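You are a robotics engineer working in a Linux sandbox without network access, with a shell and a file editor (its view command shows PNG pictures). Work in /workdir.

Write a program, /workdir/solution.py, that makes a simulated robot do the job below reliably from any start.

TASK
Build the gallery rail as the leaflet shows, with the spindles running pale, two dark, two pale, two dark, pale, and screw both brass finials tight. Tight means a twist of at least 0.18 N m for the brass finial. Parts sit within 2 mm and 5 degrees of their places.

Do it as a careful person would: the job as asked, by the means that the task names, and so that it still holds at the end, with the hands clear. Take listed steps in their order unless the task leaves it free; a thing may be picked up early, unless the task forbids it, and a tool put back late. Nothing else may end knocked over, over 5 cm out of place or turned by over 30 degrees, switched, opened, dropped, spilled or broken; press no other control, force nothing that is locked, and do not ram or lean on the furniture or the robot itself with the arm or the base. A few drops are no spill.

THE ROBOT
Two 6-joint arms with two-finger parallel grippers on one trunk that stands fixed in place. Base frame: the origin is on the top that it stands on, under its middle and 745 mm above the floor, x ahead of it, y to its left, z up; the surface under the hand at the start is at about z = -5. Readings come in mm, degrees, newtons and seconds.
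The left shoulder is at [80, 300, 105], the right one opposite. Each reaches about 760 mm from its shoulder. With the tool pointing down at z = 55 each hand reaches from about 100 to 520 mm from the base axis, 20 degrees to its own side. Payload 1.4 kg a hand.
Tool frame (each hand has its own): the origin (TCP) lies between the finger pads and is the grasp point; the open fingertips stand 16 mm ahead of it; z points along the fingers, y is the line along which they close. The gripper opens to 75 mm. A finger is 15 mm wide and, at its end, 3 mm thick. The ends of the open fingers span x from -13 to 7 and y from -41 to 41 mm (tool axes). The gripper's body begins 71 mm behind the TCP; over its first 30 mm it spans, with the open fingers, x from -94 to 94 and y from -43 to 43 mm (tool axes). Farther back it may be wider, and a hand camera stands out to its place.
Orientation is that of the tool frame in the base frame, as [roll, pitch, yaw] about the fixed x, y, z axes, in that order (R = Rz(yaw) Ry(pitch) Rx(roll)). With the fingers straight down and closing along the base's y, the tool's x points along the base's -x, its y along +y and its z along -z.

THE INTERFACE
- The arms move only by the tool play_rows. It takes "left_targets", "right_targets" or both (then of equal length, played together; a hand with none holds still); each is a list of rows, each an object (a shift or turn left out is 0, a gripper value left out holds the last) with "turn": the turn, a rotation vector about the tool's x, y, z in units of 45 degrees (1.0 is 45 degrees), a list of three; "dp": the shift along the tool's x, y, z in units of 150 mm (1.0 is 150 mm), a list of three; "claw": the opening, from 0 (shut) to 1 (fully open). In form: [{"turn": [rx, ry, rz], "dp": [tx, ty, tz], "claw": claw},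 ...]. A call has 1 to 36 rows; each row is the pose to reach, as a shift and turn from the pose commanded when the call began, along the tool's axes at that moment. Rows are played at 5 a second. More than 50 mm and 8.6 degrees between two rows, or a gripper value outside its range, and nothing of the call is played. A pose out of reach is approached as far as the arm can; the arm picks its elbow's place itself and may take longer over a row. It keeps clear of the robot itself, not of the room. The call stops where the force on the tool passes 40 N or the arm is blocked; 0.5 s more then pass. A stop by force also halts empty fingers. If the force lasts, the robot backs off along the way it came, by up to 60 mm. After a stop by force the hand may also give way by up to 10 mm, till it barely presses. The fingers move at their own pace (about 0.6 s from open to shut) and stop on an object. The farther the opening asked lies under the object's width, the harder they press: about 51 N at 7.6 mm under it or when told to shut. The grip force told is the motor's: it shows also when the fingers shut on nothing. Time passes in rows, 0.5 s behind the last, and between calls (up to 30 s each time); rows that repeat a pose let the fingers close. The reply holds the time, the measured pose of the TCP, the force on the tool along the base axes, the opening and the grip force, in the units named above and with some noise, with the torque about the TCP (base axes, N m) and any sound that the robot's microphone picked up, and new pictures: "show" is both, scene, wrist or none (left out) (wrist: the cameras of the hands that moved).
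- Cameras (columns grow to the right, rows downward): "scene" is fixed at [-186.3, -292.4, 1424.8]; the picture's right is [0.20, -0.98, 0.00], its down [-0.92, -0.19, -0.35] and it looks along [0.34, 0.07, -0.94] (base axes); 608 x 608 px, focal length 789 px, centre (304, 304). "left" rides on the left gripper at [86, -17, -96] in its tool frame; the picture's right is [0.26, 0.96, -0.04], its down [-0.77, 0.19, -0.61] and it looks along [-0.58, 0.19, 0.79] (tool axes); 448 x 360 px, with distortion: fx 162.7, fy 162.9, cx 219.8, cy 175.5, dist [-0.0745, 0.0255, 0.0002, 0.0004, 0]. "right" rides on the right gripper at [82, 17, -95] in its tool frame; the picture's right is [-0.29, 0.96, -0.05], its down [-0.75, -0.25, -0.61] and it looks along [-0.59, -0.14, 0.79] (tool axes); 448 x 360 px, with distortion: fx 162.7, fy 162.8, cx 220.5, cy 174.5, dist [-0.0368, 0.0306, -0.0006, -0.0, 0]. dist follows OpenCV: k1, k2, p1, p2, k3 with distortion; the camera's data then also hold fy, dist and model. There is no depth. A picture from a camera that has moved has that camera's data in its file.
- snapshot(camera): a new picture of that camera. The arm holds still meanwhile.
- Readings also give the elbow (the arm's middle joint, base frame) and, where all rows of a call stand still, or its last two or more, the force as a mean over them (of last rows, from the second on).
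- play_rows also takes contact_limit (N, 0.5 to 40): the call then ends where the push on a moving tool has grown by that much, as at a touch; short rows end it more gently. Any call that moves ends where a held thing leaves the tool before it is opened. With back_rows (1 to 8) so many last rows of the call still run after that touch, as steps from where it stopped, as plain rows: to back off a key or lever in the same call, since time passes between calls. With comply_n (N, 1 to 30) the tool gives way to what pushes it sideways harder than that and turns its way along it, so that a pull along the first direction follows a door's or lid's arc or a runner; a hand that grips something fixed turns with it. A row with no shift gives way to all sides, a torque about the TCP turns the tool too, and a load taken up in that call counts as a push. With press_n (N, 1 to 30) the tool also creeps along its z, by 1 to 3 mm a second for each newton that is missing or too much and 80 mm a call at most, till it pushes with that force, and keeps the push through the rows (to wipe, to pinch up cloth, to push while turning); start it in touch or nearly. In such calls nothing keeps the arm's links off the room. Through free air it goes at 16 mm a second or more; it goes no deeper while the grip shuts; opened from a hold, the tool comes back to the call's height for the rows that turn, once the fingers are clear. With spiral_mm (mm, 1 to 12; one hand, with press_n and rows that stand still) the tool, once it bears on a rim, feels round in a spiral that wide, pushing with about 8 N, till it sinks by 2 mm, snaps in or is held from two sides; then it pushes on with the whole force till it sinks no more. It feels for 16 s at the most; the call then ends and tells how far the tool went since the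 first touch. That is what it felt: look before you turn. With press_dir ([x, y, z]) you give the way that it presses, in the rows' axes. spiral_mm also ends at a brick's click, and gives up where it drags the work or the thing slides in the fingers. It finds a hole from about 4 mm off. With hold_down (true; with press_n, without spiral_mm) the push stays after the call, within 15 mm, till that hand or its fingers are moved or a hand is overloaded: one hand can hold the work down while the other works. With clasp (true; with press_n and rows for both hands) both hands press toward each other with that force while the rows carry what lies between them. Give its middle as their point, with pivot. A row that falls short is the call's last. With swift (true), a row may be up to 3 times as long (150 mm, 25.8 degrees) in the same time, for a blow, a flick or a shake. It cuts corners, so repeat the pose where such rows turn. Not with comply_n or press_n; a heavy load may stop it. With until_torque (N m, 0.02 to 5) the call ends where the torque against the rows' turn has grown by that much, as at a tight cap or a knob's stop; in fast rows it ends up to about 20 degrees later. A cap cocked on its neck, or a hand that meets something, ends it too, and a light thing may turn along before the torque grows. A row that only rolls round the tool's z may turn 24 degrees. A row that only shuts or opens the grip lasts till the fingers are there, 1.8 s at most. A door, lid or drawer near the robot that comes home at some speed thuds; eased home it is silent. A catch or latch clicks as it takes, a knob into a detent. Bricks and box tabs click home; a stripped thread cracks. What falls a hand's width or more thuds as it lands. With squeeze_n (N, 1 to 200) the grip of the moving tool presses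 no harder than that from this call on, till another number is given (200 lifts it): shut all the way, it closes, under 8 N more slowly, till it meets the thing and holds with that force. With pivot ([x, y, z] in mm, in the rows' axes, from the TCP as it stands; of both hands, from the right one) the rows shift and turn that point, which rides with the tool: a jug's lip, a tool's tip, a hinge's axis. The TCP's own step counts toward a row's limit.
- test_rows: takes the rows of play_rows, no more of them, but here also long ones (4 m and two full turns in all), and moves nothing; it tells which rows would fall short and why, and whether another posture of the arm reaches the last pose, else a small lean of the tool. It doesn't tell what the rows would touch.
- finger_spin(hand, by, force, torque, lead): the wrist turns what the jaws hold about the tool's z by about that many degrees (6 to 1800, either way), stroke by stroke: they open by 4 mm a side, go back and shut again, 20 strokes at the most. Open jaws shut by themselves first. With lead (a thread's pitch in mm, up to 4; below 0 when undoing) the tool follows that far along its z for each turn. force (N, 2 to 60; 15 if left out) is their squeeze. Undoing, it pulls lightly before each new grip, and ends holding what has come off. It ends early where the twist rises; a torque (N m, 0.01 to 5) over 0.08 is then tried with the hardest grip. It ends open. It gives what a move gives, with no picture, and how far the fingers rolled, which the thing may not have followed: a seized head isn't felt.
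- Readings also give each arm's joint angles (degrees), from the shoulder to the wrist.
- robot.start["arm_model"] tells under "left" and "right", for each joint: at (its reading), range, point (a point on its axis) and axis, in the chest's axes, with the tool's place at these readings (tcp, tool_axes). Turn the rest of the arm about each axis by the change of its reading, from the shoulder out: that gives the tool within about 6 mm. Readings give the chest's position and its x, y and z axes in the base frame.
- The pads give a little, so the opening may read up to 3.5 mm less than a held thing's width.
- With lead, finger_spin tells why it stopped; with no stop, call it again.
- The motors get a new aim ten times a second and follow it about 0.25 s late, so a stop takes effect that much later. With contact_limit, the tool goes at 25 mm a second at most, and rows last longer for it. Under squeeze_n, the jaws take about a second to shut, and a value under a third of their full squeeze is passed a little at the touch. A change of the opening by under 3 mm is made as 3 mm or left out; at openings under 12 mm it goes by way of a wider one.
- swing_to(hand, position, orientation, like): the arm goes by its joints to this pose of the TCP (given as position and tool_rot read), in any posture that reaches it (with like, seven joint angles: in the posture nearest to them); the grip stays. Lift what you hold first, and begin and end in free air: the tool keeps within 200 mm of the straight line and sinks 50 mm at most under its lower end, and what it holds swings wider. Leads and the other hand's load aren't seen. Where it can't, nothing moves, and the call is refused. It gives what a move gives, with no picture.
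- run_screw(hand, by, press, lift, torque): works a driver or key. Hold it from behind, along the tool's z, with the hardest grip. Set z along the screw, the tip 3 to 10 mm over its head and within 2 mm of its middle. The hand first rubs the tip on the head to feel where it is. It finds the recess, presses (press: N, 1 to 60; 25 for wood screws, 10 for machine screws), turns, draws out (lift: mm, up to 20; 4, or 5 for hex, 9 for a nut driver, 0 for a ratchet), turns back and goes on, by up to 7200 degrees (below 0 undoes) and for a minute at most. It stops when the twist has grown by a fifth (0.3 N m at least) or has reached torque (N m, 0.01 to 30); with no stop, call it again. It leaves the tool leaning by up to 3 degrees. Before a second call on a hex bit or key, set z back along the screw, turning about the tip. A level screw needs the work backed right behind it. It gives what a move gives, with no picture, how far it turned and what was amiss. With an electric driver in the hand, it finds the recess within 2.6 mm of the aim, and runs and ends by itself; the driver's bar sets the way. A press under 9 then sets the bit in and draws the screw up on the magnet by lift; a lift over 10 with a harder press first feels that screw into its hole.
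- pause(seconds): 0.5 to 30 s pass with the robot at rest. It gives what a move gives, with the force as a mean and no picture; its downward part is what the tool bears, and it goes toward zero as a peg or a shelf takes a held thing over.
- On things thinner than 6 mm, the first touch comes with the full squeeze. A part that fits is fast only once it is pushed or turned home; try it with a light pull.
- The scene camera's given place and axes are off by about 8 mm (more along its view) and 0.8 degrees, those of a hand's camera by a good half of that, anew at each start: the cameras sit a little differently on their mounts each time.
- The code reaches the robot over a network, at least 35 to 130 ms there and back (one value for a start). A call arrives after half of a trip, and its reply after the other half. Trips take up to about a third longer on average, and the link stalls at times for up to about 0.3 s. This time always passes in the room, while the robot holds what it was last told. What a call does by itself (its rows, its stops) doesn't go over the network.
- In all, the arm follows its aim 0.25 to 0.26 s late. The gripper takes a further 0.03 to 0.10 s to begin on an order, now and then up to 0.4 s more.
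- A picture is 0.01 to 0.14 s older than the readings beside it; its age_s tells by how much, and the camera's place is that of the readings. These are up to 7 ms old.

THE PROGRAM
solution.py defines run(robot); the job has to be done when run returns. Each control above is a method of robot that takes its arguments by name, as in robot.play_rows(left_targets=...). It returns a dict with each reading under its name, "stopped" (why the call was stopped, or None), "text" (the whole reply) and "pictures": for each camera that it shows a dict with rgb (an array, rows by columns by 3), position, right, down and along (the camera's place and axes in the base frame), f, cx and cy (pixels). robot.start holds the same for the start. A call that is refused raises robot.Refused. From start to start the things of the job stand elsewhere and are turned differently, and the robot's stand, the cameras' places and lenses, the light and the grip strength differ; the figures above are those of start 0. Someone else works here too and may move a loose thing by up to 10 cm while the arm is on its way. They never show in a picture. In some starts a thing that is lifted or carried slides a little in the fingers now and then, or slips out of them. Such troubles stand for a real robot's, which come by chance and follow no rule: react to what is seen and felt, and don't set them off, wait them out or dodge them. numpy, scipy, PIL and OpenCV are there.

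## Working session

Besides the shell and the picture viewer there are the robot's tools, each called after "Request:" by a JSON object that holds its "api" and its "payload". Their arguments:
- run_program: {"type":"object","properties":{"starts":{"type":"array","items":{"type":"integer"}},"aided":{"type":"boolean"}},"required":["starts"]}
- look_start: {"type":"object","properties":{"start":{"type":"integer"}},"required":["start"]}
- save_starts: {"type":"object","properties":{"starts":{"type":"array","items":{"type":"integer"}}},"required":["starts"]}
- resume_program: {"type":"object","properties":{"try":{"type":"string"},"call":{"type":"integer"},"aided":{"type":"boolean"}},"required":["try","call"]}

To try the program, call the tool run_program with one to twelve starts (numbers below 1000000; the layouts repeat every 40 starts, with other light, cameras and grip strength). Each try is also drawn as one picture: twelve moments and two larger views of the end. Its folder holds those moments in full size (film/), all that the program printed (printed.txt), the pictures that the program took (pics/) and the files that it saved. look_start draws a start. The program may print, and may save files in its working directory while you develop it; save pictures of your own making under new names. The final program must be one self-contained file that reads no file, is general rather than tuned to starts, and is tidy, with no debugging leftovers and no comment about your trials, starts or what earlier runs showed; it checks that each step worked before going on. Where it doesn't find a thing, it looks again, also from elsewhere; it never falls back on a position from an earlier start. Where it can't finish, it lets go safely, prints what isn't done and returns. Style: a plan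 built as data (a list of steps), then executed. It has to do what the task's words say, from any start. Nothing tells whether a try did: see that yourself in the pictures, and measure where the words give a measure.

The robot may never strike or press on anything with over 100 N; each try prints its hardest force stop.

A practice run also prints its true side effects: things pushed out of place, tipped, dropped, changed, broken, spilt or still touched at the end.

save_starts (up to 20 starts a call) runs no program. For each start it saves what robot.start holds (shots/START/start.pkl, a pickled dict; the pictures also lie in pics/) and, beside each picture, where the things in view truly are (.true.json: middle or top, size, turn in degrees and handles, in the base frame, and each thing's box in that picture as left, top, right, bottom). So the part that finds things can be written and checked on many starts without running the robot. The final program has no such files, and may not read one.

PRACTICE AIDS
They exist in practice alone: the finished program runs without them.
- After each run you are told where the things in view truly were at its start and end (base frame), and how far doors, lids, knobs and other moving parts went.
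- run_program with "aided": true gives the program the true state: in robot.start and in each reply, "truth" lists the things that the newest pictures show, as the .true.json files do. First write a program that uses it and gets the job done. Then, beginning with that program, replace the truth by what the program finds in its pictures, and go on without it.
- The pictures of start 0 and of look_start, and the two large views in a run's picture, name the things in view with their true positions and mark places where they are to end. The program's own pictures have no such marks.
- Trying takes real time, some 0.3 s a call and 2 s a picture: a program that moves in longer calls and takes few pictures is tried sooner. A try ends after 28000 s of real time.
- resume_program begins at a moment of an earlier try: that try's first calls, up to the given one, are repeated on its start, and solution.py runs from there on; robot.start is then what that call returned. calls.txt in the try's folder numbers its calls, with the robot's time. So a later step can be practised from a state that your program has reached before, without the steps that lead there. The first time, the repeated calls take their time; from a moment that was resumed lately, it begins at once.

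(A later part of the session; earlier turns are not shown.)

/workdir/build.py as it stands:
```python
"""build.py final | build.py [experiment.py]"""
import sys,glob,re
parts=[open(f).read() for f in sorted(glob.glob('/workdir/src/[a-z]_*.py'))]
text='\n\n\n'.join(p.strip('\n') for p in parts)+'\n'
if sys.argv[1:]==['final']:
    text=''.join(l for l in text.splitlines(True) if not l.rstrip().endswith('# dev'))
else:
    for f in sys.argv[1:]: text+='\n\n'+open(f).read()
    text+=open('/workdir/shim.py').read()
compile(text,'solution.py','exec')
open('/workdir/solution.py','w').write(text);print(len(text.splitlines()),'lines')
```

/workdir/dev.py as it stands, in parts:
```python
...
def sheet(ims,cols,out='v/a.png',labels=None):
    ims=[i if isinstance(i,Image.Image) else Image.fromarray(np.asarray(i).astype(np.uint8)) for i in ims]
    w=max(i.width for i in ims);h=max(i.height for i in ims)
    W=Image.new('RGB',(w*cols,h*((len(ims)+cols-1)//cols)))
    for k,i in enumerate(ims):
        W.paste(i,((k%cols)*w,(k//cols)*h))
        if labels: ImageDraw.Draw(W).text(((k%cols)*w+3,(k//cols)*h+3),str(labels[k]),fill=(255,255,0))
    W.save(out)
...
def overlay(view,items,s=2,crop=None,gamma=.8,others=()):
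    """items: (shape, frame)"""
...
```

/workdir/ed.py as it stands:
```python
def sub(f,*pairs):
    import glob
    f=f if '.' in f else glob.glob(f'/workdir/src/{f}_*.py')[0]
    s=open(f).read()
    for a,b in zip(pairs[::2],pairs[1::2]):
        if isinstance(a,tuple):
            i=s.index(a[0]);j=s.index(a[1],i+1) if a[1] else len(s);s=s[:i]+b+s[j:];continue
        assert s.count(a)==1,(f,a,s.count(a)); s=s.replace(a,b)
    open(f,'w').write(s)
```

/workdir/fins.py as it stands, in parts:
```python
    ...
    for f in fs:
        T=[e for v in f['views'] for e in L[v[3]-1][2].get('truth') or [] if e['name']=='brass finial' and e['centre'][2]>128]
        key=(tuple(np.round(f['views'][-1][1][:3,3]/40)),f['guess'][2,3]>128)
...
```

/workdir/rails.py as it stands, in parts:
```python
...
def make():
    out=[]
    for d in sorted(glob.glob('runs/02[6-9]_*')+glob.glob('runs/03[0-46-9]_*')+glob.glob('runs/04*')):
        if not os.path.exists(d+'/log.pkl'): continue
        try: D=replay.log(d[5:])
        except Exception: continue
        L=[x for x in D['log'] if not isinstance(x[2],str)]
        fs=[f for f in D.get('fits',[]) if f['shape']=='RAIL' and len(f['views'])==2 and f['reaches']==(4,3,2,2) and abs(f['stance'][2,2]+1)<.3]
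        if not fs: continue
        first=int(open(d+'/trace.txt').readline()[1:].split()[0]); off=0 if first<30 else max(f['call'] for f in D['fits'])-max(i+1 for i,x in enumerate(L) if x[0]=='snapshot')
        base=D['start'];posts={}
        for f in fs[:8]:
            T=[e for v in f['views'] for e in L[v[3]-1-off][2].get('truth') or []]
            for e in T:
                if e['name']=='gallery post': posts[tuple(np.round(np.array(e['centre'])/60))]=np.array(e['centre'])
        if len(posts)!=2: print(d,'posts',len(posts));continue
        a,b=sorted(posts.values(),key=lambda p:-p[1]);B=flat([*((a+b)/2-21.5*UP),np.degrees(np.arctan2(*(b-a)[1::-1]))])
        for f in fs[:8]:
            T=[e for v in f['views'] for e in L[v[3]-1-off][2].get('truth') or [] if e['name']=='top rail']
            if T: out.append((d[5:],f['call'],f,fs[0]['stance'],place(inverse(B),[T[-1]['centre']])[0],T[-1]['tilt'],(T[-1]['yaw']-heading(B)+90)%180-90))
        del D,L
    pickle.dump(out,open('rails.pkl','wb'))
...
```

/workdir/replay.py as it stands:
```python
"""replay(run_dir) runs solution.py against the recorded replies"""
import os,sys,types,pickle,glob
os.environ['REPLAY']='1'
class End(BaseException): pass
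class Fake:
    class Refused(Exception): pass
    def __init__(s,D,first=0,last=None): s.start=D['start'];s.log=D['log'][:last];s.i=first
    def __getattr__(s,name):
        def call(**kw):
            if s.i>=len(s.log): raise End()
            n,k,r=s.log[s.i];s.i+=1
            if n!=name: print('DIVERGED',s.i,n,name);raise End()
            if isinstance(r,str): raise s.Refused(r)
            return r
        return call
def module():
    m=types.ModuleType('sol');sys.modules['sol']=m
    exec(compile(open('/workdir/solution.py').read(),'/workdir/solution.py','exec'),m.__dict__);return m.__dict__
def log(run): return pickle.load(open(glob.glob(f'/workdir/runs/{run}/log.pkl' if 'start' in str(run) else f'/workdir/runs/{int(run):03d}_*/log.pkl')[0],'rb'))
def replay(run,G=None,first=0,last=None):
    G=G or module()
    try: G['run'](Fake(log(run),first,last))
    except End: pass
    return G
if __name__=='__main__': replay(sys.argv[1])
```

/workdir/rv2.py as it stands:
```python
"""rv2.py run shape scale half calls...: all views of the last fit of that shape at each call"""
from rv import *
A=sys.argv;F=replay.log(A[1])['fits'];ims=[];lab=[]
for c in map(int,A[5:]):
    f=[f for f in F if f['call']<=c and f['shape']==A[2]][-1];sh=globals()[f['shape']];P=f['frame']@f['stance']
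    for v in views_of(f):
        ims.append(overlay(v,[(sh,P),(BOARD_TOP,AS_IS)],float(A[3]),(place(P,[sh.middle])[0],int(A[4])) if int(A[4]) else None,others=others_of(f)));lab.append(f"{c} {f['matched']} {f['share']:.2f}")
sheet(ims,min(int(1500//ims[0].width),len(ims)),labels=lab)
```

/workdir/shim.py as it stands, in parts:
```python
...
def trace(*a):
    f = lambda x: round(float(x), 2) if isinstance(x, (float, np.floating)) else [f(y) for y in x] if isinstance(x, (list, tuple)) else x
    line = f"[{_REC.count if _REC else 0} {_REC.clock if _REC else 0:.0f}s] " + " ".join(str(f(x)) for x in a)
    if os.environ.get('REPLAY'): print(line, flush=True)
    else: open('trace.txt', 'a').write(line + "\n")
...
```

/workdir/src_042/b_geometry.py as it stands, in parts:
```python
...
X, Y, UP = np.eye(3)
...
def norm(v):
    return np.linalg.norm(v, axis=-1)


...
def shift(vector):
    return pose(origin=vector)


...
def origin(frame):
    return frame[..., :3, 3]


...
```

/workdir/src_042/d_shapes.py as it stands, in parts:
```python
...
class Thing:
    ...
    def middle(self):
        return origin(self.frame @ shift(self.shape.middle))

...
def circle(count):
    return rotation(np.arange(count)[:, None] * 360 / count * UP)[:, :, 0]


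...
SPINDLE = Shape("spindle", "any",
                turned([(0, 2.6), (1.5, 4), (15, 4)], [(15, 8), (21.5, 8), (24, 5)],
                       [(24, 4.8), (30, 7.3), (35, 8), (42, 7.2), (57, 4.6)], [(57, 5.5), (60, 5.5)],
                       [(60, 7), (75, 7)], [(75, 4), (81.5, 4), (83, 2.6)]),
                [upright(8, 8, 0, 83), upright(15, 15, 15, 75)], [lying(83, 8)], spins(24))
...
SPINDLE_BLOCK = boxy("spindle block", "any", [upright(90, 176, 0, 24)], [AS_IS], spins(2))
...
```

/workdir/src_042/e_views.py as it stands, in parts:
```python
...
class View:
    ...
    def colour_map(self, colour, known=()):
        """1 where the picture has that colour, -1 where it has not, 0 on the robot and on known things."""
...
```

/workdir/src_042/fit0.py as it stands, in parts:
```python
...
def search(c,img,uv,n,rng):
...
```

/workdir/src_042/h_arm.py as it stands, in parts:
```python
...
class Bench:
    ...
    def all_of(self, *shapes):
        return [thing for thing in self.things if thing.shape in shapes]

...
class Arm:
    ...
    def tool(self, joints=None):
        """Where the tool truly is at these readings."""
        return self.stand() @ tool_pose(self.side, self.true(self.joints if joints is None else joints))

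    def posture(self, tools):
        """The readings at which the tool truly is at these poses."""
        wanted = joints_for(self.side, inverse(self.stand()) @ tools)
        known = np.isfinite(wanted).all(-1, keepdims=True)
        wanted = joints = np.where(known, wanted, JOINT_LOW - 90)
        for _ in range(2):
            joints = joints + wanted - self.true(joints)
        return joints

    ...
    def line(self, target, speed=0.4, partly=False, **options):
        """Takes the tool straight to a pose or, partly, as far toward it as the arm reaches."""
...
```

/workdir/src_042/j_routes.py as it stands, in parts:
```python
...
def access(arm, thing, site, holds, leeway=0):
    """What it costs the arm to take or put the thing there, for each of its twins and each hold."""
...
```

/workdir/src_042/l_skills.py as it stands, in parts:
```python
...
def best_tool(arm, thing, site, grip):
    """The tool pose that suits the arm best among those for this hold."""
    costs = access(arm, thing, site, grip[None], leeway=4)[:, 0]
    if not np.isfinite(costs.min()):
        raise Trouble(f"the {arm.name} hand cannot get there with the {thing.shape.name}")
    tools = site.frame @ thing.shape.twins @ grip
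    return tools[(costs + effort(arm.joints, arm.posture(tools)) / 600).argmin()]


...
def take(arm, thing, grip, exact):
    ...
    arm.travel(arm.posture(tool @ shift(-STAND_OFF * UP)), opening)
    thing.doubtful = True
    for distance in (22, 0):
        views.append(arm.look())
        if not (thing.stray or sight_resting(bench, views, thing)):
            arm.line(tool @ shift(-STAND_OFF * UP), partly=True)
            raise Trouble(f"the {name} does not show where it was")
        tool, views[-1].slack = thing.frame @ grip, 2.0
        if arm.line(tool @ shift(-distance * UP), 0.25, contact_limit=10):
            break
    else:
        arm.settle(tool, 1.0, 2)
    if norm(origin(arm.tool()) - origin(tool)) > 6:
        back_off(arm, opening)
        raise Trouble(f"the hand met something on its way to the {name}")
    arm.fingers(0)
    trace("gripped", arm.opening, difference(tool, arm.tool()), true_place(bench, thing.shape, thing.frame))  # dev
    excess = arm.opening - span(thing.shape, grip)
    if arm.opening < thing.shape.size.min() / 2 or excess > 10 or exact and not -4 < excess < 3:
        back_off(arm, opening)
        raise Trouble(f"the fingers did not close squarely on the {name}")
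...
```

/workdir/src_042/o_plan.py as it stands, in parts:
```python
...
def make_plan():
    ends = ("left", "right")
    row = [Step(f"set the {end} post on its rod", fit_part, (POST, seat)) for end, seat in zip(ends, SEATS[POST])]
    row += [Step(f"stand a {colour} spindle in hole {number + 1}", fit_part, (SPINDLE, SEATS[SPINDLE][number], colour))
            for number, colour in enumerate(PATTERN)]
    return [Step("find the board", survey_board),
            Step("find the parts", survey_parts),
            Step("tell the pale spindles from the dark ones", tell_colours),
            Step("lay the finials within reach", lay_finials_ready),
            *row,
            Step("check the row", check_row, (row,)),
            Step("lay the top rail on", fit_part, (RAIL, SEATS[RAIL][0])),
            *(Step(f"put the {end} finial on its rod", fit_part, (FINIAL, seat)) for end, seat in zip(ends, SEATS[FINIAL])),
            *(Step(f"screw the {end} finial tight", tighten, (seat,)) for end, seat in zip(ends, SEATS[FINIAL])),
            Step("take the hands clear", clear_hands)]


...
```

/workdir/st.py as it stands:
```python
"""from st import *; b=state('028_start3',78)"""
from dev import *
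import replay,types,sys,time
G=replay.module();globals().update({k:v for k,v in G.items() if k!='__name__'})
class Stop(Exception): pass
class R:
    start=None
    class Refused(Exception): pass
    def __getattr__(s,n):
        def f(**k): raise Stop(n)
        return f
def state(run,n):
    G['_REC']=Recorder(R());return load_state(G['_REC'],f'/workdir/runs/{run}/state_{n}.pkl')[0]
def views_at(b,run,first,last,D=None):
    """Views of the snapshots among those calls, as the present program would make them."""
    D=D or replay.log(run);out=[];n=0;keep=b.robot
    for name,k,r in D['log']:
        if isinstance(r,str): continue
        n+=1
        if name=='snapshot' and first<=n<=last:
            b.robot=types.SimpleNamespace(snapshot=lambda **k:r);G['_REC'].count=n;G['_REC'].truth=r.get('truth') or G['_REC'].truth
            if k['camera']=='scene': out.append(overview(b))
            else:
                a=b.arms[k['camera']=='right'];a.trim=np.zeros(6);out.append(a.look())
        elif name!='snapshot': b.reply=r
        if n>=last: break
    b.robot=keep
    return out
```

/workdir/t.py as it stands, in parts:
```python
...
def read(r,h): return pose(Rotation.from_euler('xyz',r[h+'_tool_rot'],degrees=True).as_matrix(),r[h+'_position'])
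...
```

View /workdir/v/a.png

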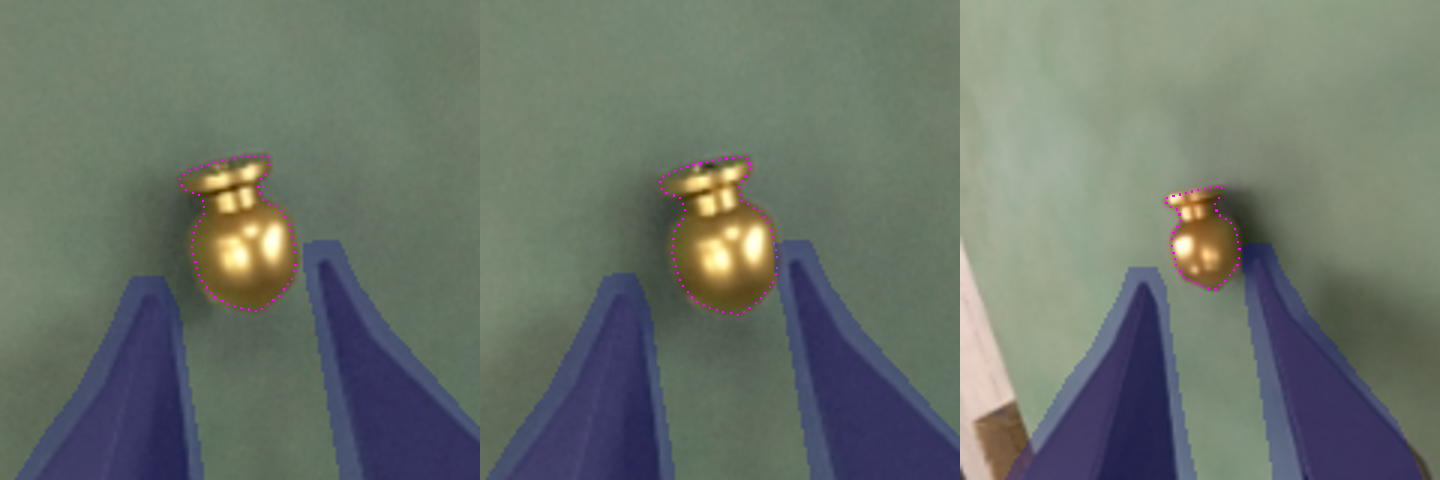

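```bash
cd /workdir && cat > /tmp/e.py <<'E'
from ed import sub
sub('l','''    costs = access(arm, thing, site, grip[None], leeway=4)[:, 0]
''','''    costs = np.min([access(arm, thing, site, grip[None], leeway)[:, 0] + 3 * leeway for leeway in (0, 2, 4)], 0)
''','''        if arm.line(tool @ shift(-distance * UP), 0.25, contact_limit=10):
            break
    else:
        arm.settle''','''        arm.line(tool @ shift(-distance * UP), 0.25, contact_limit=10)
    if arm.short_of(tool) < 12:
        arm.settle''','''    if norm(origin(arm.tool()) - origin(tool)) > 6:''','''    if arm.short_of(tool) > 6:''')
sub('h','''    def posture(self, tools):''','''    def short_of(self, tool):
        return norm(origin(self.tool()) - origin(tool))

    def posture(self, tools):''')
E
PYTHONPATH=/workdir python /tmp/e.py; grep -E "route|PECK [1-9]|improv" runs/042_start71/trace.txt | cut -c1-100
```

```text
[73 189s] route post 1.45 right 3 direct
[115 239s] route post 2.31 right 2 direct
[162 282s] PECK 1 -17.38 [1.6, 0.0, 0.5]
[184 305s] route spindle 1.49 left 2 direct
[211 337s] route spindle 1.33 left 2 direct
[238 363s] route spindle 1.56 right 2 direct
[266 397s] route spindle 2.31 right 1 direct
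[294 426s] route spindle 2.38 right 1 direct
[320 454s] route spindle 2.03 right 1 direct
[345 480s] route spindle 3.12 right 0 direct
[369 506s] route spindle 3.11 right 0 direct
[398 546s] route rail 5.03 right 1 direct
[434 582s] route finial 7.3 right 0 direct
[453 611s] route finial 10.4 right 0 direct
[471 640s] route finial 13.14 right 9 [ 112.61 -273.54  -15.  ]
[485 665s] route finial 14.82 right 8 [  80.97 -207.33  -15.  ]
[499 684s] route finial 4.43 right 1 direct
[528 719s] route finial 38.89 right 23 [ 137.89 -317.97  -15.  ]
[543 747s] route finial 2.79 right 0 direct
[579 794s] PECK 1 15.1 [0.1, 0.0, -1.8]
[592 807s] PECK 2 15.15 [0.8, 0.0, -1.4]
[608 821s] PECK 3 13.93 [-1.0, 0.4, -2.1]
[621 834s] PECK 4 14.5 [-0.3, -0.6, -1.3]
[638 854s] PECK 5 15.24 [0.3, 0.4, -1.7]
[651 868s] PECK 6 15.06 [0.0, 0.8, -2.6]
[673 884s] PECK 7 15.39 [-0.8, -0.5, -1.6]
[692 900s] PECK 8 14.86 [-0.8, 0.3, -2.2]
[708 915s] PECK 9 16.39 [0.7, 0.5, -1.7]
[727 933s] PECK 10 17.3 [0.1, -0.7, -1.8]
[740 946s] PECK 11 -5.68 [14.4, 1.1, -10.1]
```

```bash
cd /workdir && ./tr 042_start71 543 745 "in hand|PECK|gripped|sight|watch|REPLY" 135 | awk '/PECK/{print prev2; print prev} !/in hand/{print} {prev2=prev; prev=$0}' | head -48
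```

```text
543 sight finial 59 0.97 [0.24 0.0 1.3 2.4 -4.0 -0.3]
545 sight finial 57 0.93 [-0.22 0.0 0.1 1.6 0.3 -0.2]
547 sight finial 119 0.94 [-0.19 -0.0 0.2 -0.4 -0.2 -0.2]
551 gripped 24.6 [0.09 -0. 0.04 0.0 0.3 0.3] T[-2.6 -8.8 -0.9]90
555 watch 161 [-107.15 223.08 80.7] [-50.0 -114.0 -29.5]
560 in hand [1] 13 1.0 [-0.01 0.11 0.0 1.3 1.3 -0.4] T[5.1 -10.7 -1.7]2
566 in hand [1] 10 0.83 [-0.01 0.0 0.0 0.7 0.7 -0.8] T[4.2 -10.6 -3.1]1
566 PECK 0 15.02 [0.1, -0.1, -1.8]
573 in hand [1] 13 1.0 [0. -0. -0.02 0. 0.48 0.] T[2.2 -8.9 -1.1]6
579 in hand [1] 11 0.92 [0. -0.04 -0.0 0.4 0.2 -0.1] T[1.9 -9.4 -1.2]7
579 PECK 1 15.1 [0.1, 0.0, -1.8]
586 in hand [1] 13 1.0 [0. -0.01 -0.03 0.2 0.1 0.0] T[2.5 -9.9 -1.2]6
592 in hand [1] 12 1.0 [0.01 -0.01 -0.0 -0.0 0.2 -0.4] T[2.1 -9.5 -1.2]7
592 PECK 2 15.15 [0.8, 0.0, -1.4]
602 in hand [1] 13 1.0 [-0.01 0.14 0.0 0.4 1.7 -1.4] T[4.3 -8.6 -1.3]8
608 in hand [1] 11 1.0 [-0.02 0.16 0.0 0.3 1. -1.9] T[4.4 -9. -1.]7
608 PECK 3 13.93 [-1.0, 0.4, -2.1]
615 in hand [1] 14 1.0 [-0.02 0.19 0.0 0.5 2.0 -1.7] T[3.4 -7.8 -0.8]8
621 in hand [1] 10 0.83 [-0.01 0.1 0.0 0.3 1.1 -1.7] T[4. -8.3 -1.6]7
621 PECK 4 14.5 [-0.3, -0.6, -1.3]
624 watch 163 [-259.48 10. 73.33] [-46.8 -99.4 -53.5]
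632 in hand [0] 9 0.64 [-0. -0.12 0.0 -0.7 0.1 1.1] T[1.4 -9.8 -2.4]11
638 in hand [0] 11 0.79 [0. -0.01 0.0 -0.6 0.6 1.3] T[1.8 -10.6 -2.3]12
638 PECK 5 15.24 [0.3, 0.4, -1.7]
645 in hand [0] 8 0.67 [-0. 0.09 -0.0 -0.9 -0.7 -1.0] T[2.8 -9.3 -1.8]12
651 in hand [0] 8 0.62 [0.01 0.0 -0.0 -0.5 -0.7 -0.8] T[2.4 -9.2 -1.2]13
651 PECK 6 15.06 [0.0, 0.8, -2.6]
667 in hand [0] 10 0.83 [0.01 0.1 -0.0 0.0 -0.4 -1.5] T[4.2 -7.2 -3.8]14
673 in hand [0] 11 0.69 [0.02 0.1 -0.0 0.5 -0.7 -1.1] T[4.2 -6.6 -3.5]13
673 PECK 7 15.39 [-0.8, -0.5, -1.6]
686 in hand [0] 16 1.0 [-0.01 -0.12 0.0 -0.8 0.3 1.6] T[1.6 -6.5 -2.8]13
692 in hand [0] 13 0.81 [-0.03 -0.1 0.0 -0.6 0.8 1.5] T[3.2 -8. -3.]12
692 PECK 8 14.86 [-0.8, 0.3, -2.2]
702 in hand [0] 7 0.54 [-0. -0.08 0. -0.7 0.3 2.1] T[2.3 -6.4 -2.3]19
708 in hand [0] 9 0.69 [-0. -0.09 -0. -0.4 0.8 1.6] T[3.6 -7.2 -2.5]20
708 PECK 9 16.39 [0.7, 0.5, -1.7]
721 in hand [0] 7 0.78 [-0. -0.06 0.0 -0.4 0.2 0.6] T[4.5 -6.6 -8.6]22
727 in hand [0] 7 0.7 [-0. -0.03 0.01 -0.6 0.3 0.4] T[6.3 -6.5 -9.4]21
727 PECK 10 17.3 [0.1, -0.7, -1.8]
734 in hand [0] 10 0.91 [0. 0.04 -0.0 0.4 0.2 0.4] T[2.3 -7.5 -3.1]3
740 in hand [0] 12 0.75 [0. -0. -0.03 0. 0.5 0.] T[2.8 -8.3 -2.4]0
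740 PECK 11 -5.68 [14.4, 1.1, -10.1]
```

```bash
cd /workdir && python rv2.py 042_start71 FINIAL 4 45 559 574 722 735
```

```text
(no output)
```

View /workdir/v/a.png

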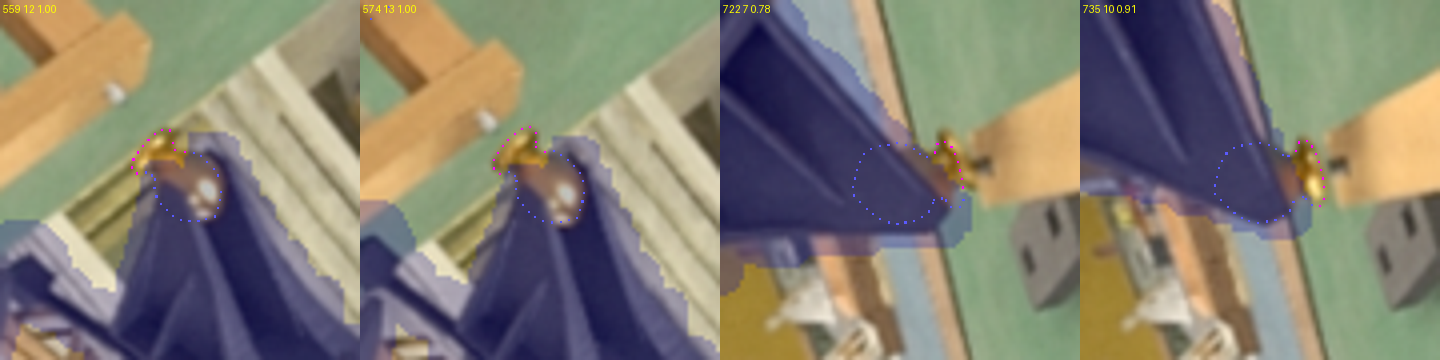

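```bash
cd /workdir && cat > finstat.py <<'E'
import glob,re,sys
for d in sorted(sum((glob.glob(f'runs/{r}_*') for r in sys.argv[1:]),[])):
    L=open(d+'/trace.txt').read().splitlines();cur=None;out=[];last=''
    for l in L:
        if m:=re.search(r'route (\w+) \S+ (\w)\w+ (\d+) (direct)?',l):
            cur=[f'{m[2]}{m[3]}:'] if m[1]=='finial' and m[4] else None
            if cur: out.append(cur)
        if 'in hand' in l: last=l
        if 'PECK' in l and cur:
            m=re.search(r'in hand \[(.*?)\] (\d+).*\](\d+)$',last)
            cur.append(f"{m[3]}" + (f"({m[1].replace(', ','')},{m[2]})" if len(cur)==1 else '') if m else '?')
    print(d[5:],' | '.join(' '.join(c) for c in out))
E
python finstat.py 033 034 036 042
```

```text
033_start1 r1: 0(1,28)
033_start16 
033_start17 r0: 0(1,23) | l0: 0(1,23)
033_start20 
033_start3 r0: 0(1,23) | r6: 0(11,40)
033_start31 
033_start32 l5: 0(11,31) | r1: 0(1,2)
033_start5 r6: | r1: 9(1,23) 8 0
034_start0 r0: 0(1,21) | r5: | r6: 0(11,25)
034_start1 r1: 0(1,20) | l1: 0(0,39)
034_start11 
034_start16 r1: 0(1,19) | r6: 0(10,27)
034_start2 r6: 0(11,40)
034_start20 r0: 0(1,24) | r1: | r6: 0(10,27)
034_start21 r0: | r1: 0(1,22) | l6: | l6: | r5: | r1: 0(0,26)
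034_start29 
034_start37 
034_start38 r1: 0(1,20) | r1: 0(1,19)
034_start5 r6:
034_start8 
036_start11 r1: 0(1,21) | r0: 0(0,20)
036_start2 r0: 0(1,26) | r5: 0(10,29)
036_start29 r0: | r0: | r0: | r0: | r1: 0(1,21) | r6: 0(10,43)
036_start3 r0: 0(1,12) | r5: 0(11,30)
036_start5 
036_start8 l5: 13(11,32) 14 14 14 14 14 14 14 13 13 13 13 | l6: 7(11,38) 7 6 7 0 | l5: 6(11,25) 0
042_start40 r0: 0(1,19) | r5: 0(11,29)
042_start41 l5: 0(01,38) | l1: 0(0,18)
042_start44 r1: | r0: 0(1,25) 0 | r6: 0(10,28)
042_start45 r6: 0(11,35) | r5: 0(10,31)
042_start71 r0: | r0: | r1: 0(1,26) | r0: 1(1,10) 7 7 7 7 12 13 13 12 20 21 0
042_start77 l6: 0(11,39) | r0: 0(0,10)
```

```bash
cd /workdir && cat > /tmp/e.py <<'E'
from ed import sub
sub('l','[np.zeros((2, 3)), 7 * circle(4), 13 * circle(4), 20 * circle(2), 0 * X]','[np.zeros((3, 3)), 7 * circle(4), 0 * X, 13 * circle(4), 0 * X]','FINIAL: (0, 5)','FINIAL: (0, 1, 6, 11)')
E
PYTHONPATH=/workdir python /tmp/e.py; python build.py; cat > ck.py <<'E'
"""ck.py RUN: the last true state seen in each aided try"""
import sys,glob,numpy as np,replay
for d in sorted(glob.glob(f'runs/{sys.argv[1]}_*')):
    D=replay.log(d[5:]);T=[r['truth'] for n,k,r in D['log'] if not isinstance(r,str) and r.get('truth') and r.get('pictures')]
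    last=[]
    for t in T[::-1][:25]:
        for e in t:
            if not any(x['name']==e['name'] and np.linalg.norm(np.subtract(x['centre'],e['centre'])[:2])<15 for x in last) and sum(x['name']==e['name'] for x in last)<{'ash spindle':4,'walnut spindle':4,'gallery post':2,'brass finial':2}.get(e['name'],1): last.append(e)
    P=sorted([e for e in last if e['name']=='gallery post'],key=lambda e:-e['centre'][1]);a,b=(np.array(p['centre']) for p in P);u=(b-a)/np.linalg.norm(b-a);v=np.cross([0,0,1],u)
    loc=lambda e:np.array([u,v,[0,0,1]])@(e['centre']-a)
    S=sorted([e for e in last if e['name'].endswith('spindle')],key=lambda e:loc(e)[0])
    rest=[(e,(180,0,47)) for e in last if e['name']=='top rail']+[(e,(360*(loc(e)[0]>180),0,72)) for e in last if 'finial' in e['name']]
    print(d[5:],''.join(e['name'][0] for e in S),'off',round(max(np.linalg.norm(loc(e)-p) for e,p in [(e,(40*i+40,0,5)) for i,e in enumerate(S)]+rest),1),'tilt',max(e['tilt'] for e in S+P+[e for e,_ in rest]))
E
python ck.py 042
```

```text
2640 lines
042_start40 awwaawwa off 1.1 tilt 0
042_start41 awwaawwa off 1.2 tilt 0
042_start44 awwaawwa off 0.8 tilt 0
042_start45 awwaawwa off 1.2 tilt 0
042_start71 awwaawwa off 1.2 tilt 0
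042_start77 awwaawwa off 1.0 tilt 0
```

Request:
{"api": "run_program", "payload": {"starts": [46,50,52,53,55,58], "aided": true}}

```text
start 46: the program ran to its end; ended at 307 s after 143 calls; force stops 0; side effects: none; picture: runs/043_start46/film.png
truly, at the start (base frame, mm): ash spindle middle [485.0, 250.0, 46.0], turned -146.0 degrees; walnut spindle middle [398.0, 237.0, 46.0], turned -120.0 degrees; walnut spindle middle [406.0, 187.0, 46.0], turned 132.0 degrees; ash spindle middle [449.0, 194.0, 46.0], turned 101.0 degrees; ash spindle middle [441.0, 244.0, 46.0], turned 104.0 degrees; walnut spindle middle [492.0, 201.0, 46.0], turned -82.0 degrees; walnut spindle middle [354.0, 230.0, 46.0], turned -43.0 degrees; ash spindle middle [362.0, 181.0, 46.0], turned 96.0 degrees; gallery post middle [207.0, -174.0, 34.0], turned 62.0 degrees; gallery post middle [321.0, -448.0, 34.0], turned -53.0 degrees; top rail middle [500.0, -170.0, 4.0], turned -76.0 degrees; brass finial middle [238.0, -243.0, 9.0], turned -99.0 degrees; brass finial middle [265.0, -370.0, 9.0], turned 141.0 degrees; spindle block middle [423.0, 216.0, 8.0], turned -81.0 degrees; post block middle [425.0, -477.0, 8.0], turned 70.0 degrees; gallery rail leaflet middle [667.0, -151.0, 128.0], turned -83.0 degrees
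truly, at the end (base frame, mm): ash spindle middle [485.0, 250.0, 46.0], turned -146.0 degrees; walnut spindle middle [398.0, 237.0, 46.0], turned -120.0 degrees; walnut spindle middle [406.0, 187.0, 46.0], turned 132.0 degrees; ash spindle middle [449.0, 194.0, 46.0], turned 101.0 degrees; ash spindle middle [441.0, 244.0, 46.0], turned 104.0 degrees; walnut spindle middle [492.0, 201.0, 46.0], turned -82.0 degrees; walnut spindle middle [354.0, 230.0, 46.0], turned -43.0 degrees; ash spindle middle [362.0, 181.0, 46.0], turned 96.0 degrees; gallery post middle [207.0, -174.0, 34.0], turned 62.0 degrees; gallery post middle [321.0, -448.0, 34.0], turned -53.0 degrees; top rail middle [500.0, -170.0, 4.0], turned -76.0 degrees; brass finial middle [238.0, -243.0, 9.0], turned -99.0 degrees; brass finial middle [265.0, -370.0, 9.0], turned 141.0 degrees; post block middle [425.0, -477.0, 8.0], turned 70.0 degrees
Trying to tell the pale spindles from the dark ones: the pale and the dark spindles cannot be told apart.
Trying to tell the pale spindles from the dark ones: the pale and the dark spindles cannot be told apart.
Trying to tell the pale spindles from the dark ones: the pale and the dark spindles cannot be told apart.
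Trying to tell the pale spindles from the dark ones: the pale and the dark spindles cannot be told apart.
Trying to tell the pale spindles from the dark ones: the pale and the dark spindles cannot be told apart.
Trying to tell the pale spindles from the dark ones: the pale and the dark spindles cannot be told apart.
Trying to tell the pale spindles from the dark ones: the pale and the dark spindles cannot be told apart.
Not done: tell the pale spindles from the dark ones; lay the finials within reach; set the left post on its rod; set the right post on its rod; stand a pale spindle in hole 1; stand a dark spindle in hole 2; stand a dark spindle in hole 3; stand a pale spindle in hole 4; stand a pale spindle in hole 5; stand a dark spindle in hole 6; stand a dark spindle in hole 7; stand a pale spindle in hole 8; check the row; lay the top rail on; put the left finial on its rod; put the right finial on its rod; screw the left finial tight; screw the right finial tight; take the hands clear.

start 50: the program ran to its end; ended at 1080 s after 642 calls; force stops 0; side effects: none; picture: runs/043_start50/film.png
truly, at the start (base frame, mm): ash spindle middle [134.0, 92.0, 45.0], turned 81.0 degrees; walnut spindle middle [222.0, 101.0, 45.0], turned 177.0 degrees; walnut spindle middle [178.0, 96.0, 45.0], turned 53.0 degrees; ash spindle middle [261.0, 155.0, 45.0], turned -5.0 degrees; ash spindle middle [217.0, 150.0, 45.0], turned 64.0 degrees; walnut spindle middle [129.0, 141.0, 45.0], turned -19.0 degrees; walnut spindle middle [266.0, 105.0, 45.0], turned 101.0 degrees; ash spindle middle [173.0, 146.0, 45.0], turned 92.0 degrees; gallery post middle [432.0, -655.0, 33.0], turned 53.0 degrees; gallery post middle [417.0, -558.0, 33.0],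 turned 86.0 degrees; top rail middle [487.0, -247.0, 2.0], turned -71.0 degrees; brass finial middle [482.0, -675.0, 7.0], turned -3.0 degrees; brass finial middle [264.0, -435.0, 7.0], turned 59.0 degrees; spindle block middle [197.0, 123.0, 6.0], turned -84.0 degrees; post block middle [478.0, -510.0, 6.0], turned -32.0 degrees
truly, at the end (base frame, mm): ash spindle middle [344.0, -195.0, 49.0], turned 9.0 degrees; walnut spindle middle [361.0, -274.0, 49.0], turned 134.0 degrees; walnut spindle middle [336.0, -156.0, 49.0], turned 27.0 degrees; ash spindle middle [319.0, -78.0, 49.0], turned -74.0 degrees; ash spindle middle [378.0, -352.0, 49.0], turned 9.0 degrees; walnut spindle middle [327.0, -117.0, 49.0], turned -74.0 degrees; walnut spindle middle [369.0, -313.0, 49.0], turned 61.0 degrees; ash spindle middle [352.0, -234.0, 49.0], turned 23.0 degrees; gallery post middle [310.0, -39.0, 44.0], turned 102.0 degrees; gallery post middle [386.0, -391.0, 44.0], turned 102.0 degrees; top rail middle [348.0, -215.0, 90.0], turned -78.0 degrees; brass finial middle [386.0, -391.0, 115.0], turned -129.0 degrees; brass finial middle [310.0, -39.0, 115.0], turned -96.0 degrees; post block middle [478.0, -510.0, 6.0], turned -32.0 degrees
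The gallery rail is built and both finials are tight.

start 52: the program ran to its end; ended at 1109 s after 579 calls; force stops 0; side effects: none; picture: runs/043_start52/film.png
truly, at the start (base frame, mm): ash spindle middle [379.0, 77.0, 50.0], turned -120.0 degrees; walnut spindle middle [375.0, 127.0, 50.0], turned 86.0 degrees; walnut spindle middle [247.0, 68.0, 50.0], turned -107.0 degrees; ash spindle middle [288.0, 121.0, 50.0], turned -92.0 degrees; ash spindle middle [335.0, 74.0, 50.0], turned 164.0 degrees; walnut spindle middle [331.0, 124.0, 50.0], turned -143.0 degrees; walnut spindle middle [291.0, 71.0, 50.0], turned 83.0 degrees; ash spindle middle [244.0, 118.0, 50.0], turned 8.0 degrees; gallery post middle [182.0, -288.0, 38.0], turned 48.0 degrees; gallery post middle [239.0, -700.0, 38.0], turned 79.0 degrees; top rail middle [410.0, -172.0, 7.0], turned 88.0 degrees; brass finial middle [253.0, -489.0, 12.0], turned -19.0 degrees; brass finial middle [124.0, -605.0, 12.0], turned -148.0 degrees; gallery rail leaflet middle [553.0, -305.0, 132.0], turned -88.0 degrees; spindle block middle [311.0, 97.0, 11.0], turned -86.0 degrees; post block middle [395.0, -587.0, 29.0], turned -82.0 degrees
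truly, at the end (base frame, mm): ash spindle middle [301.0, -71.0, 54.0], turned 177.0 degrees; walnut spindle middle [300.0, -111.0, 54.0], turned 52.0 degrees; walnut spindle middle [299.0, -151.0, 54.0], turned -93.0 degrees; ash spindle middle [292.0, -351.0, 54.0], turned -157.0 degrees; ash spindle middle [297.0, -191.0, 54.0], turned 126.0 degrees; walnut spindle middle [294.0, -311.0, 54.0], turned 139.0 degrees; walnut spindle middle [295.0, -271.0, 54.0], turned 4.0 degrees; ash spindle middle [296.0, -231.0, 54.0], turned 12.0 degrees; gallery post middle [291.0, -391.0, 49.0], turned 178.0 degrees; gallery post middle [302.0, -31.0, 49.0], turned -92.0 degrees; top rail middle [297.0, -211.0, 95.0], turned 88.0 degrees; brass finial middle [302.0, -31.0, 120.0], turned 176.0 degrees; brass finial middle [291.0, -391.0, 120.0], turned -143.0 degrees; post block middle [395.0, -587.0, 29.0], turned -82.0 degrees
Trying to put the right finial on its rod: there is no free way for the arm.
The gallery rail is built and both finials are tight.

start 53: the program ran to its end; ended at 1623 s after 770 calls; force stops 0; side effects: gallery spindle is still touched; picture: runs/043_start53/film.png
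truly, at the start (base frame, mm): ash spindle middle [296.0, 187.0, 43.0], turned -176.0 degrees; walnut spindle middle [306.0, 138.0, 43.0], turned 8.0 degrees; walnut spindle middle [263.0, 130.0, 43.0], turned 119.0 degrees; ash spindle middle [219.0, 121.0, 43.0], turned 109.0 degrees; ash spindle middle [176.0, 113.0, 43.0], turned -44.0 degrees; walnut spindle middle [210.0, 170.0, 43.0], turned -72.0 degrees; walnut spindle middle [253.0, 179.0, 43.0], turned 122.0 degrees; ash spindle middle [166.0, 162.0, 43.0], turned 135.0 degrees; gallery post middle [545.0, -394.0, 31.0], turned -92.0 degrees; gallery post middle [329.0, -520.0, 31.0], turned 0.0 degrees; top rail middle [518.0, -163.0, 1.0], turned -81.0 degrees; brass finial middle [628.0, -430.0, 6.0], turned 157.0 degrees; brass finial middle [359.0, -341.0, 6.0], turned -9.0 degrees; spindle block middle [236.0, 150.0, 5.0], turned -79.0 degrees; post block middle [524.0, -529.0, 5.0], turned -103.0 degrees; gallery rail leaflet middle [680.0, -153.0, 126.0], turned -83.0 degrees
truly, at the end (base frame, mm): ash spindle middle [340.0, -28.0, 47.0], turned 117.0 degrees; walnut spindle middle [348.0, -67.0, 47.0], turned -23.0 degrees; walnut spindle middle [356.0, -106.0, 47.0], turned 166.0 degrees; ash spindle middle [192.0, -21.0, 1.0], turned 157.0 degrees; ash spindle middle [364.0, -145.0, 47.0], turned -42.0 degrees; walnut spindle middle [209.0, 171.0, 43.0], turned -72.0 degrees; walnut spindle middle [252.0, 179.0, 43.0], turned 122.0 degrees; ash spindle middle [372.0, -184.0, 47.0], turned 68.0 degrees; gallery post middle [332.0, 12.0, 42.0], turned -78.0 degrees; gallery post middle [405.0, -341.0, 42.0], turned 102.0 degrees; top rail middle [518.0, -163.0, 1.0], turned -81.0 degrees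; brass finial middle [628.0, -430.0, 6.0], turned 157.0 degrees; brass finial middle [359.0, -341.0, 6.0], turned -9.0 degrees; gallery rail leaflet middle [680.0, -153.0, 126.0], turned -83.0 degrees; spindle block middle [236.0, 151.0, 5.0], turned -78.0 degrees; post block middle [524.0, -529.0, 5.0], turned -103.0 degrees
Trying to stand a pale spindle in hole 4: the spindle has slid too far in the fingers.
Trying to stand a pale spindle in hole 5: the spindle does not show where it was put.
Trying to stand a pale spindle in hole 5: the fingers did not close squarely on the spindle.
Trying to stand a pale spindle in hole 5: the fingers did not close squarely on the spindle.
Trying to stand a pale spindle in hole 5: the fingers did not close squarely on the spindle.
Trying to stand a pale spindle in hole 5: the fingers did not close squarely on the spindle.
Trying to stand a pale spindle in hole 5: the fingers did not close squarely on the spindle.
Trying to stand a pale spindle in hole 5: the right arm does not get where it should.
Not done: stand a pale spindle in hole 5; stand a dark spindle in hole 6; stand a dark spindle in hole 7; stand a pale spindle in hole 8; check the row; lay the top rail on; put the left finial on its rod; put the right finial on its rod; screw the left finial tight; screw the right finial tight; take the hands clear.

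start 55: the program ran to its end; ended at 1035 s after 570 calls; force stops 0; side effects: none; picture: runs/043_start55/film.png
truly, at the start (base frame, mm): ash spindle middle [338.0, 328.0, 42.0], turned -16.0 degrees; walnut spindle middle [378.0, 348.0, 42.0], turned -165.0 degrees; walnut spindle middle [237.0, 333.0, 42.0], turned 173.0 degrees; ash spindle middle [260.0, 289.0, 42.0], turned 159.0 degrees; ash spindle middle [355.0, 393.0, 42.0], turned -138.0 degrees; walnut spindle middle [316.0, 373.0, 42.0], turned 65.0 degrees; walnut spindle middle [299.0, 308.0, 42.0], turned 84.0 degrees; ash spindle middle [277.0, 353.0, 42.0], turned 30.0 degrees; gallery post middle [403.0, 106.0, 30.0], turned 106.0 degrees; gallery post middle [554.0, -343.0, 30.0], turned -139.0 degrees; top rail middle [211.0, -174.0, -1.0], turned -66.0 degrees; brass finial middle [486.0, -192.0, 4.0], turned 87.0 degrees; brass finial middle [339.0, -350.0, 4.0], turned 62.0 degrees; post block middle [442.0, -369.0, 3.0], turned -106.0 degrees; spindle block middle [308.0, 341.0, 3.0], turned -63.0 degrees; gallery rail leaflet middle [583.0, 52.0, 124.0], turned -79.0 degrees
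truly, at the end (base frame, mm): ash spindle middle [249.0, -8.0, 46.0], turned -90.0 degrees; walnut spindle middle [240.0, 30.0, 46.0], turned 126.0 degrees; walnut spindle middle [279.0, -125.0, 46.0], turned 73.0 degrees; ash spindle middle [288.0, -164.0, 46.0], turned 43.0 degrees; ash spindle middle [220.0, 108.0, 46.0], turned 132.0 degrees; walnut spindle middle [230.0, 69.0, 46.0], turned -5.0 degrees; walnut spindle middle [269.0, -86.0, 46.0], turned 1.0 degrees; ash spindle middle [259.0, -47.0, 46.0], turned -59.0 degrees; gallery post middle [210.0, 147.0, 41.0], turned 103.0 degrees; gallery post middle [298.0, -202.0, 41.0], turned -77.0 degrees; top rail middle [254.0, -28.0, 87.0], turned -76.0 degrees; brass finial middle [298.0, -202.0, 112.0], turned -96.0 degrees; brass finial middle [210.0, 147.0, 112.0], turned -90.0 degrees; spindle block middle [307.0, 341.0, 3.0], turned -63.0 degrees; post block middle [442.0, -369.0, 3.0], turned -106.0 degrees
The gallery rail is built and both finials are tight.

start 58: the program ran to its end; ended at 1098 s after 604 calls; force stops 0; side effects: none; picture: runs/043_start58/film.png
truly, at the start (base frame, mm): ash spindle middle [342.0, 475.0, 49.0], turned 87.0 degrees; walnut spindle middle [290.0, 516.0, 49.0], turned 109.0 degrees; walnut spindle middle [203.0, 499.0, 49.0], turned 169.0 degrees; ash spindle middle [213.0, 450.0, 49.0], turned 137.0 degrees; ash spindle middle [333.0, 524.0, 49.0], turned -110.0 degrees; walnut spindle middle [256.0, 458.0, 49.0], turned 117.0 degrees; walnut spindle middle [246.0, 507.0, 49.0], turned -55.0 degrees; ash spindle middle [299.0, 467.0, 49.0], turned 52.0 degrees; gallery post middle [381.0, -288.0, 37.0], turned 174.0 degrees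; gallery post middle [469.0, -108.0, 37.0], turned 179.0 degrees; top rail middle [174.0, -38.0, 6.0], turned 115.0 degrees; brass finial middle [507.0, 5.0, 11.0], turned 117.0 degrees; brass finial middle [421.0, -312.0, 11.0], turned -68.0 degrees; post block middle [454.0, -209.0, 10.0], turned -102.0 degrees; spindle block middle [273.0, 487.0, 10.0], turned -79.0 degrees
truly, at the end (base frame, mm): walnut spindle middle [312.0, 54.0, 53.0], turned 25.0 degrees; ash spindle middle [313.0, 14.0, 53.0], turned -25.0 degrees; gallery post middle [313.0, -26.0, 48.0], turned -89.0 degrees; gallery post middle [310.0, 334.0, 48.0], turned -89.0 degrees; top rail middle [311.0, 154.0, 94.0], turned 91.0 degrees; brass finial middle [313.0, -26.0, 119.0], turned 156.0 degrees; brass finial middle [310.0, 334.0, 119.0], turned -104.0 degrees; spindle block middle [272.0, 487.0, 10.0], turned -79.0 degrees
Trying to put the left finial on its rod: the hand met something on its way to the finial.
Trying to put the left finial on its rod: the finial does not show where it was.
The gallery rail is built and both finials are tight.
```

```bash
cd /workdir && grep -E "spindle block|paleness" runs/043_start46/trace.txt | head -14 | cut -c1-170; cat > t30.py <<'E'
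from st import *
import glob
run='043_start46';ns=sorted(int(f.split('_')[-1][:-4]) for f in glob.glob(f'runs/{run}/state_*'));print(ns)
b=state(run,ns[2]);G['trace']=lambda *a:0
V=views_at(b,run,ns[1],ns[2])
blk=b.all_of(SPINDLE_BLOCK)[0]
sheet([overlay(v,[(t.shape,t.frame) for t in b.all_of(SPINDLE,SPINDLE_BLOCK)],2.2,(blk.middle()+20*UP,80)) for v in V[:4]],4)
E
python t30.py
```

```text
[47 102s] candidate spindle block 4.48 [ 495.1  -847.73   -0.34]
[51 116s]    ? spindle block 1 0 1.01 [[49, 0.92], [32, 0.65]] 14.99 0.89
[53 119s]    ? spindle block 1 0 1.55 [[48, 0.91], [49, 0.75]] 14.19 0.95
[55 122s]    ? spindle block 1 0 1.86 [[48, 0.92], [48, 0.74]] 1.98 1.04
[55 122s] found spindle block [ 413.17 -859.13   11.66] 1.0 T?
[71 184s] paleness [nan nan nan nan nan nan nan nan]
[73 187s] paleness [-0.01  0.24 -0.37  0.13  0.32  0.37  0.35  0.1 ]
[75 192s] paleness [-0.05  0.13 -0.18  0.02  0.21  0.23  0.22  0.07]
[77 195s] paleness [ 0.03  0.14 -0.2   0.    0.21  0.22  0.22  0.13]
[79 198s] paleness [ 0.05  0.03 -0.25  0.08  0.23  0.15  0.21  0.2 ]
[81 200s] paleness [nan nan nan nan nan nan nan nan]
[83 202s] paleness [ 0.19 -0.44   nan   nan -0.01  0.26 -0.3   0.44]
[85 206s] paleness [ 0.22 -0.09  0.1  -0.36  0.17  0.28  0.03  0.39]
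[87 209s] paleness [ 0.17 -0.03 -0.01 -0.12  0.09  0.21  0.01  0.23]
[43, 71, 81, 91, 101, 111, 121, 132, 142]
```

View /workdir/v/a.png

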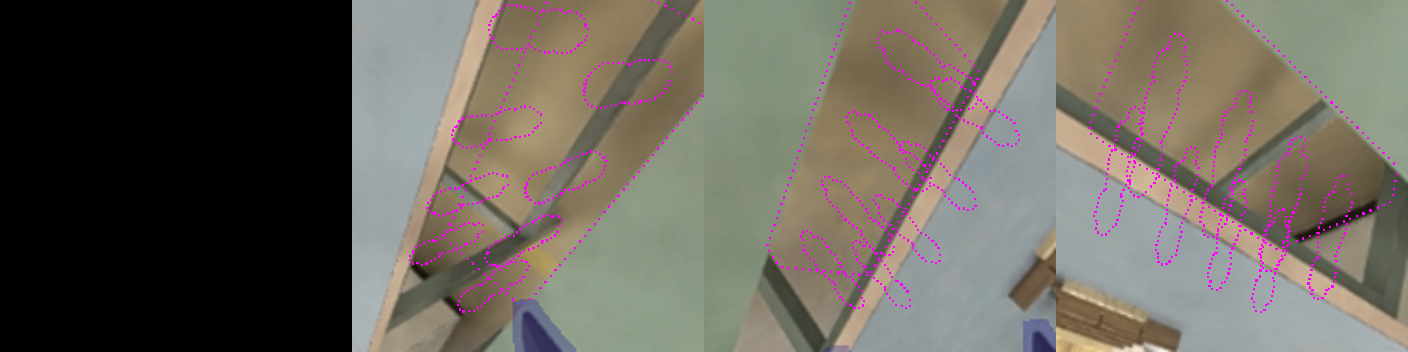

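```bash
cd /workdir && cat > t31.py <<'E'
from st import *
import glob
from PIL import Image
ims=[]
for run in ('043_start46','043_start58','042_start71','042_start44'):
    ns=sorted(int(f.split('_')[-1][:-4]) for f in glob.glob(f'runs/{run}/state_*'))
    b=state(run,ns[0]);s=b.scene
    table = ndimage.grey_opening(s.colour_map("any", b.things) <= 0, 9);closed=ndimage.grey_closing(table,75)
    im=s.image.copy();im[table^ndimage.binary_erosion(table,iterations=2)]=(0,0,255);im[closed^ndimage.binary_erosion(closed,iterations=2)]=(255,0,0);ims.append(Image.fromarray(im).resize((380,380)))
sheet(ims,4)
E
python t31.py
```

```text
(no output)
```

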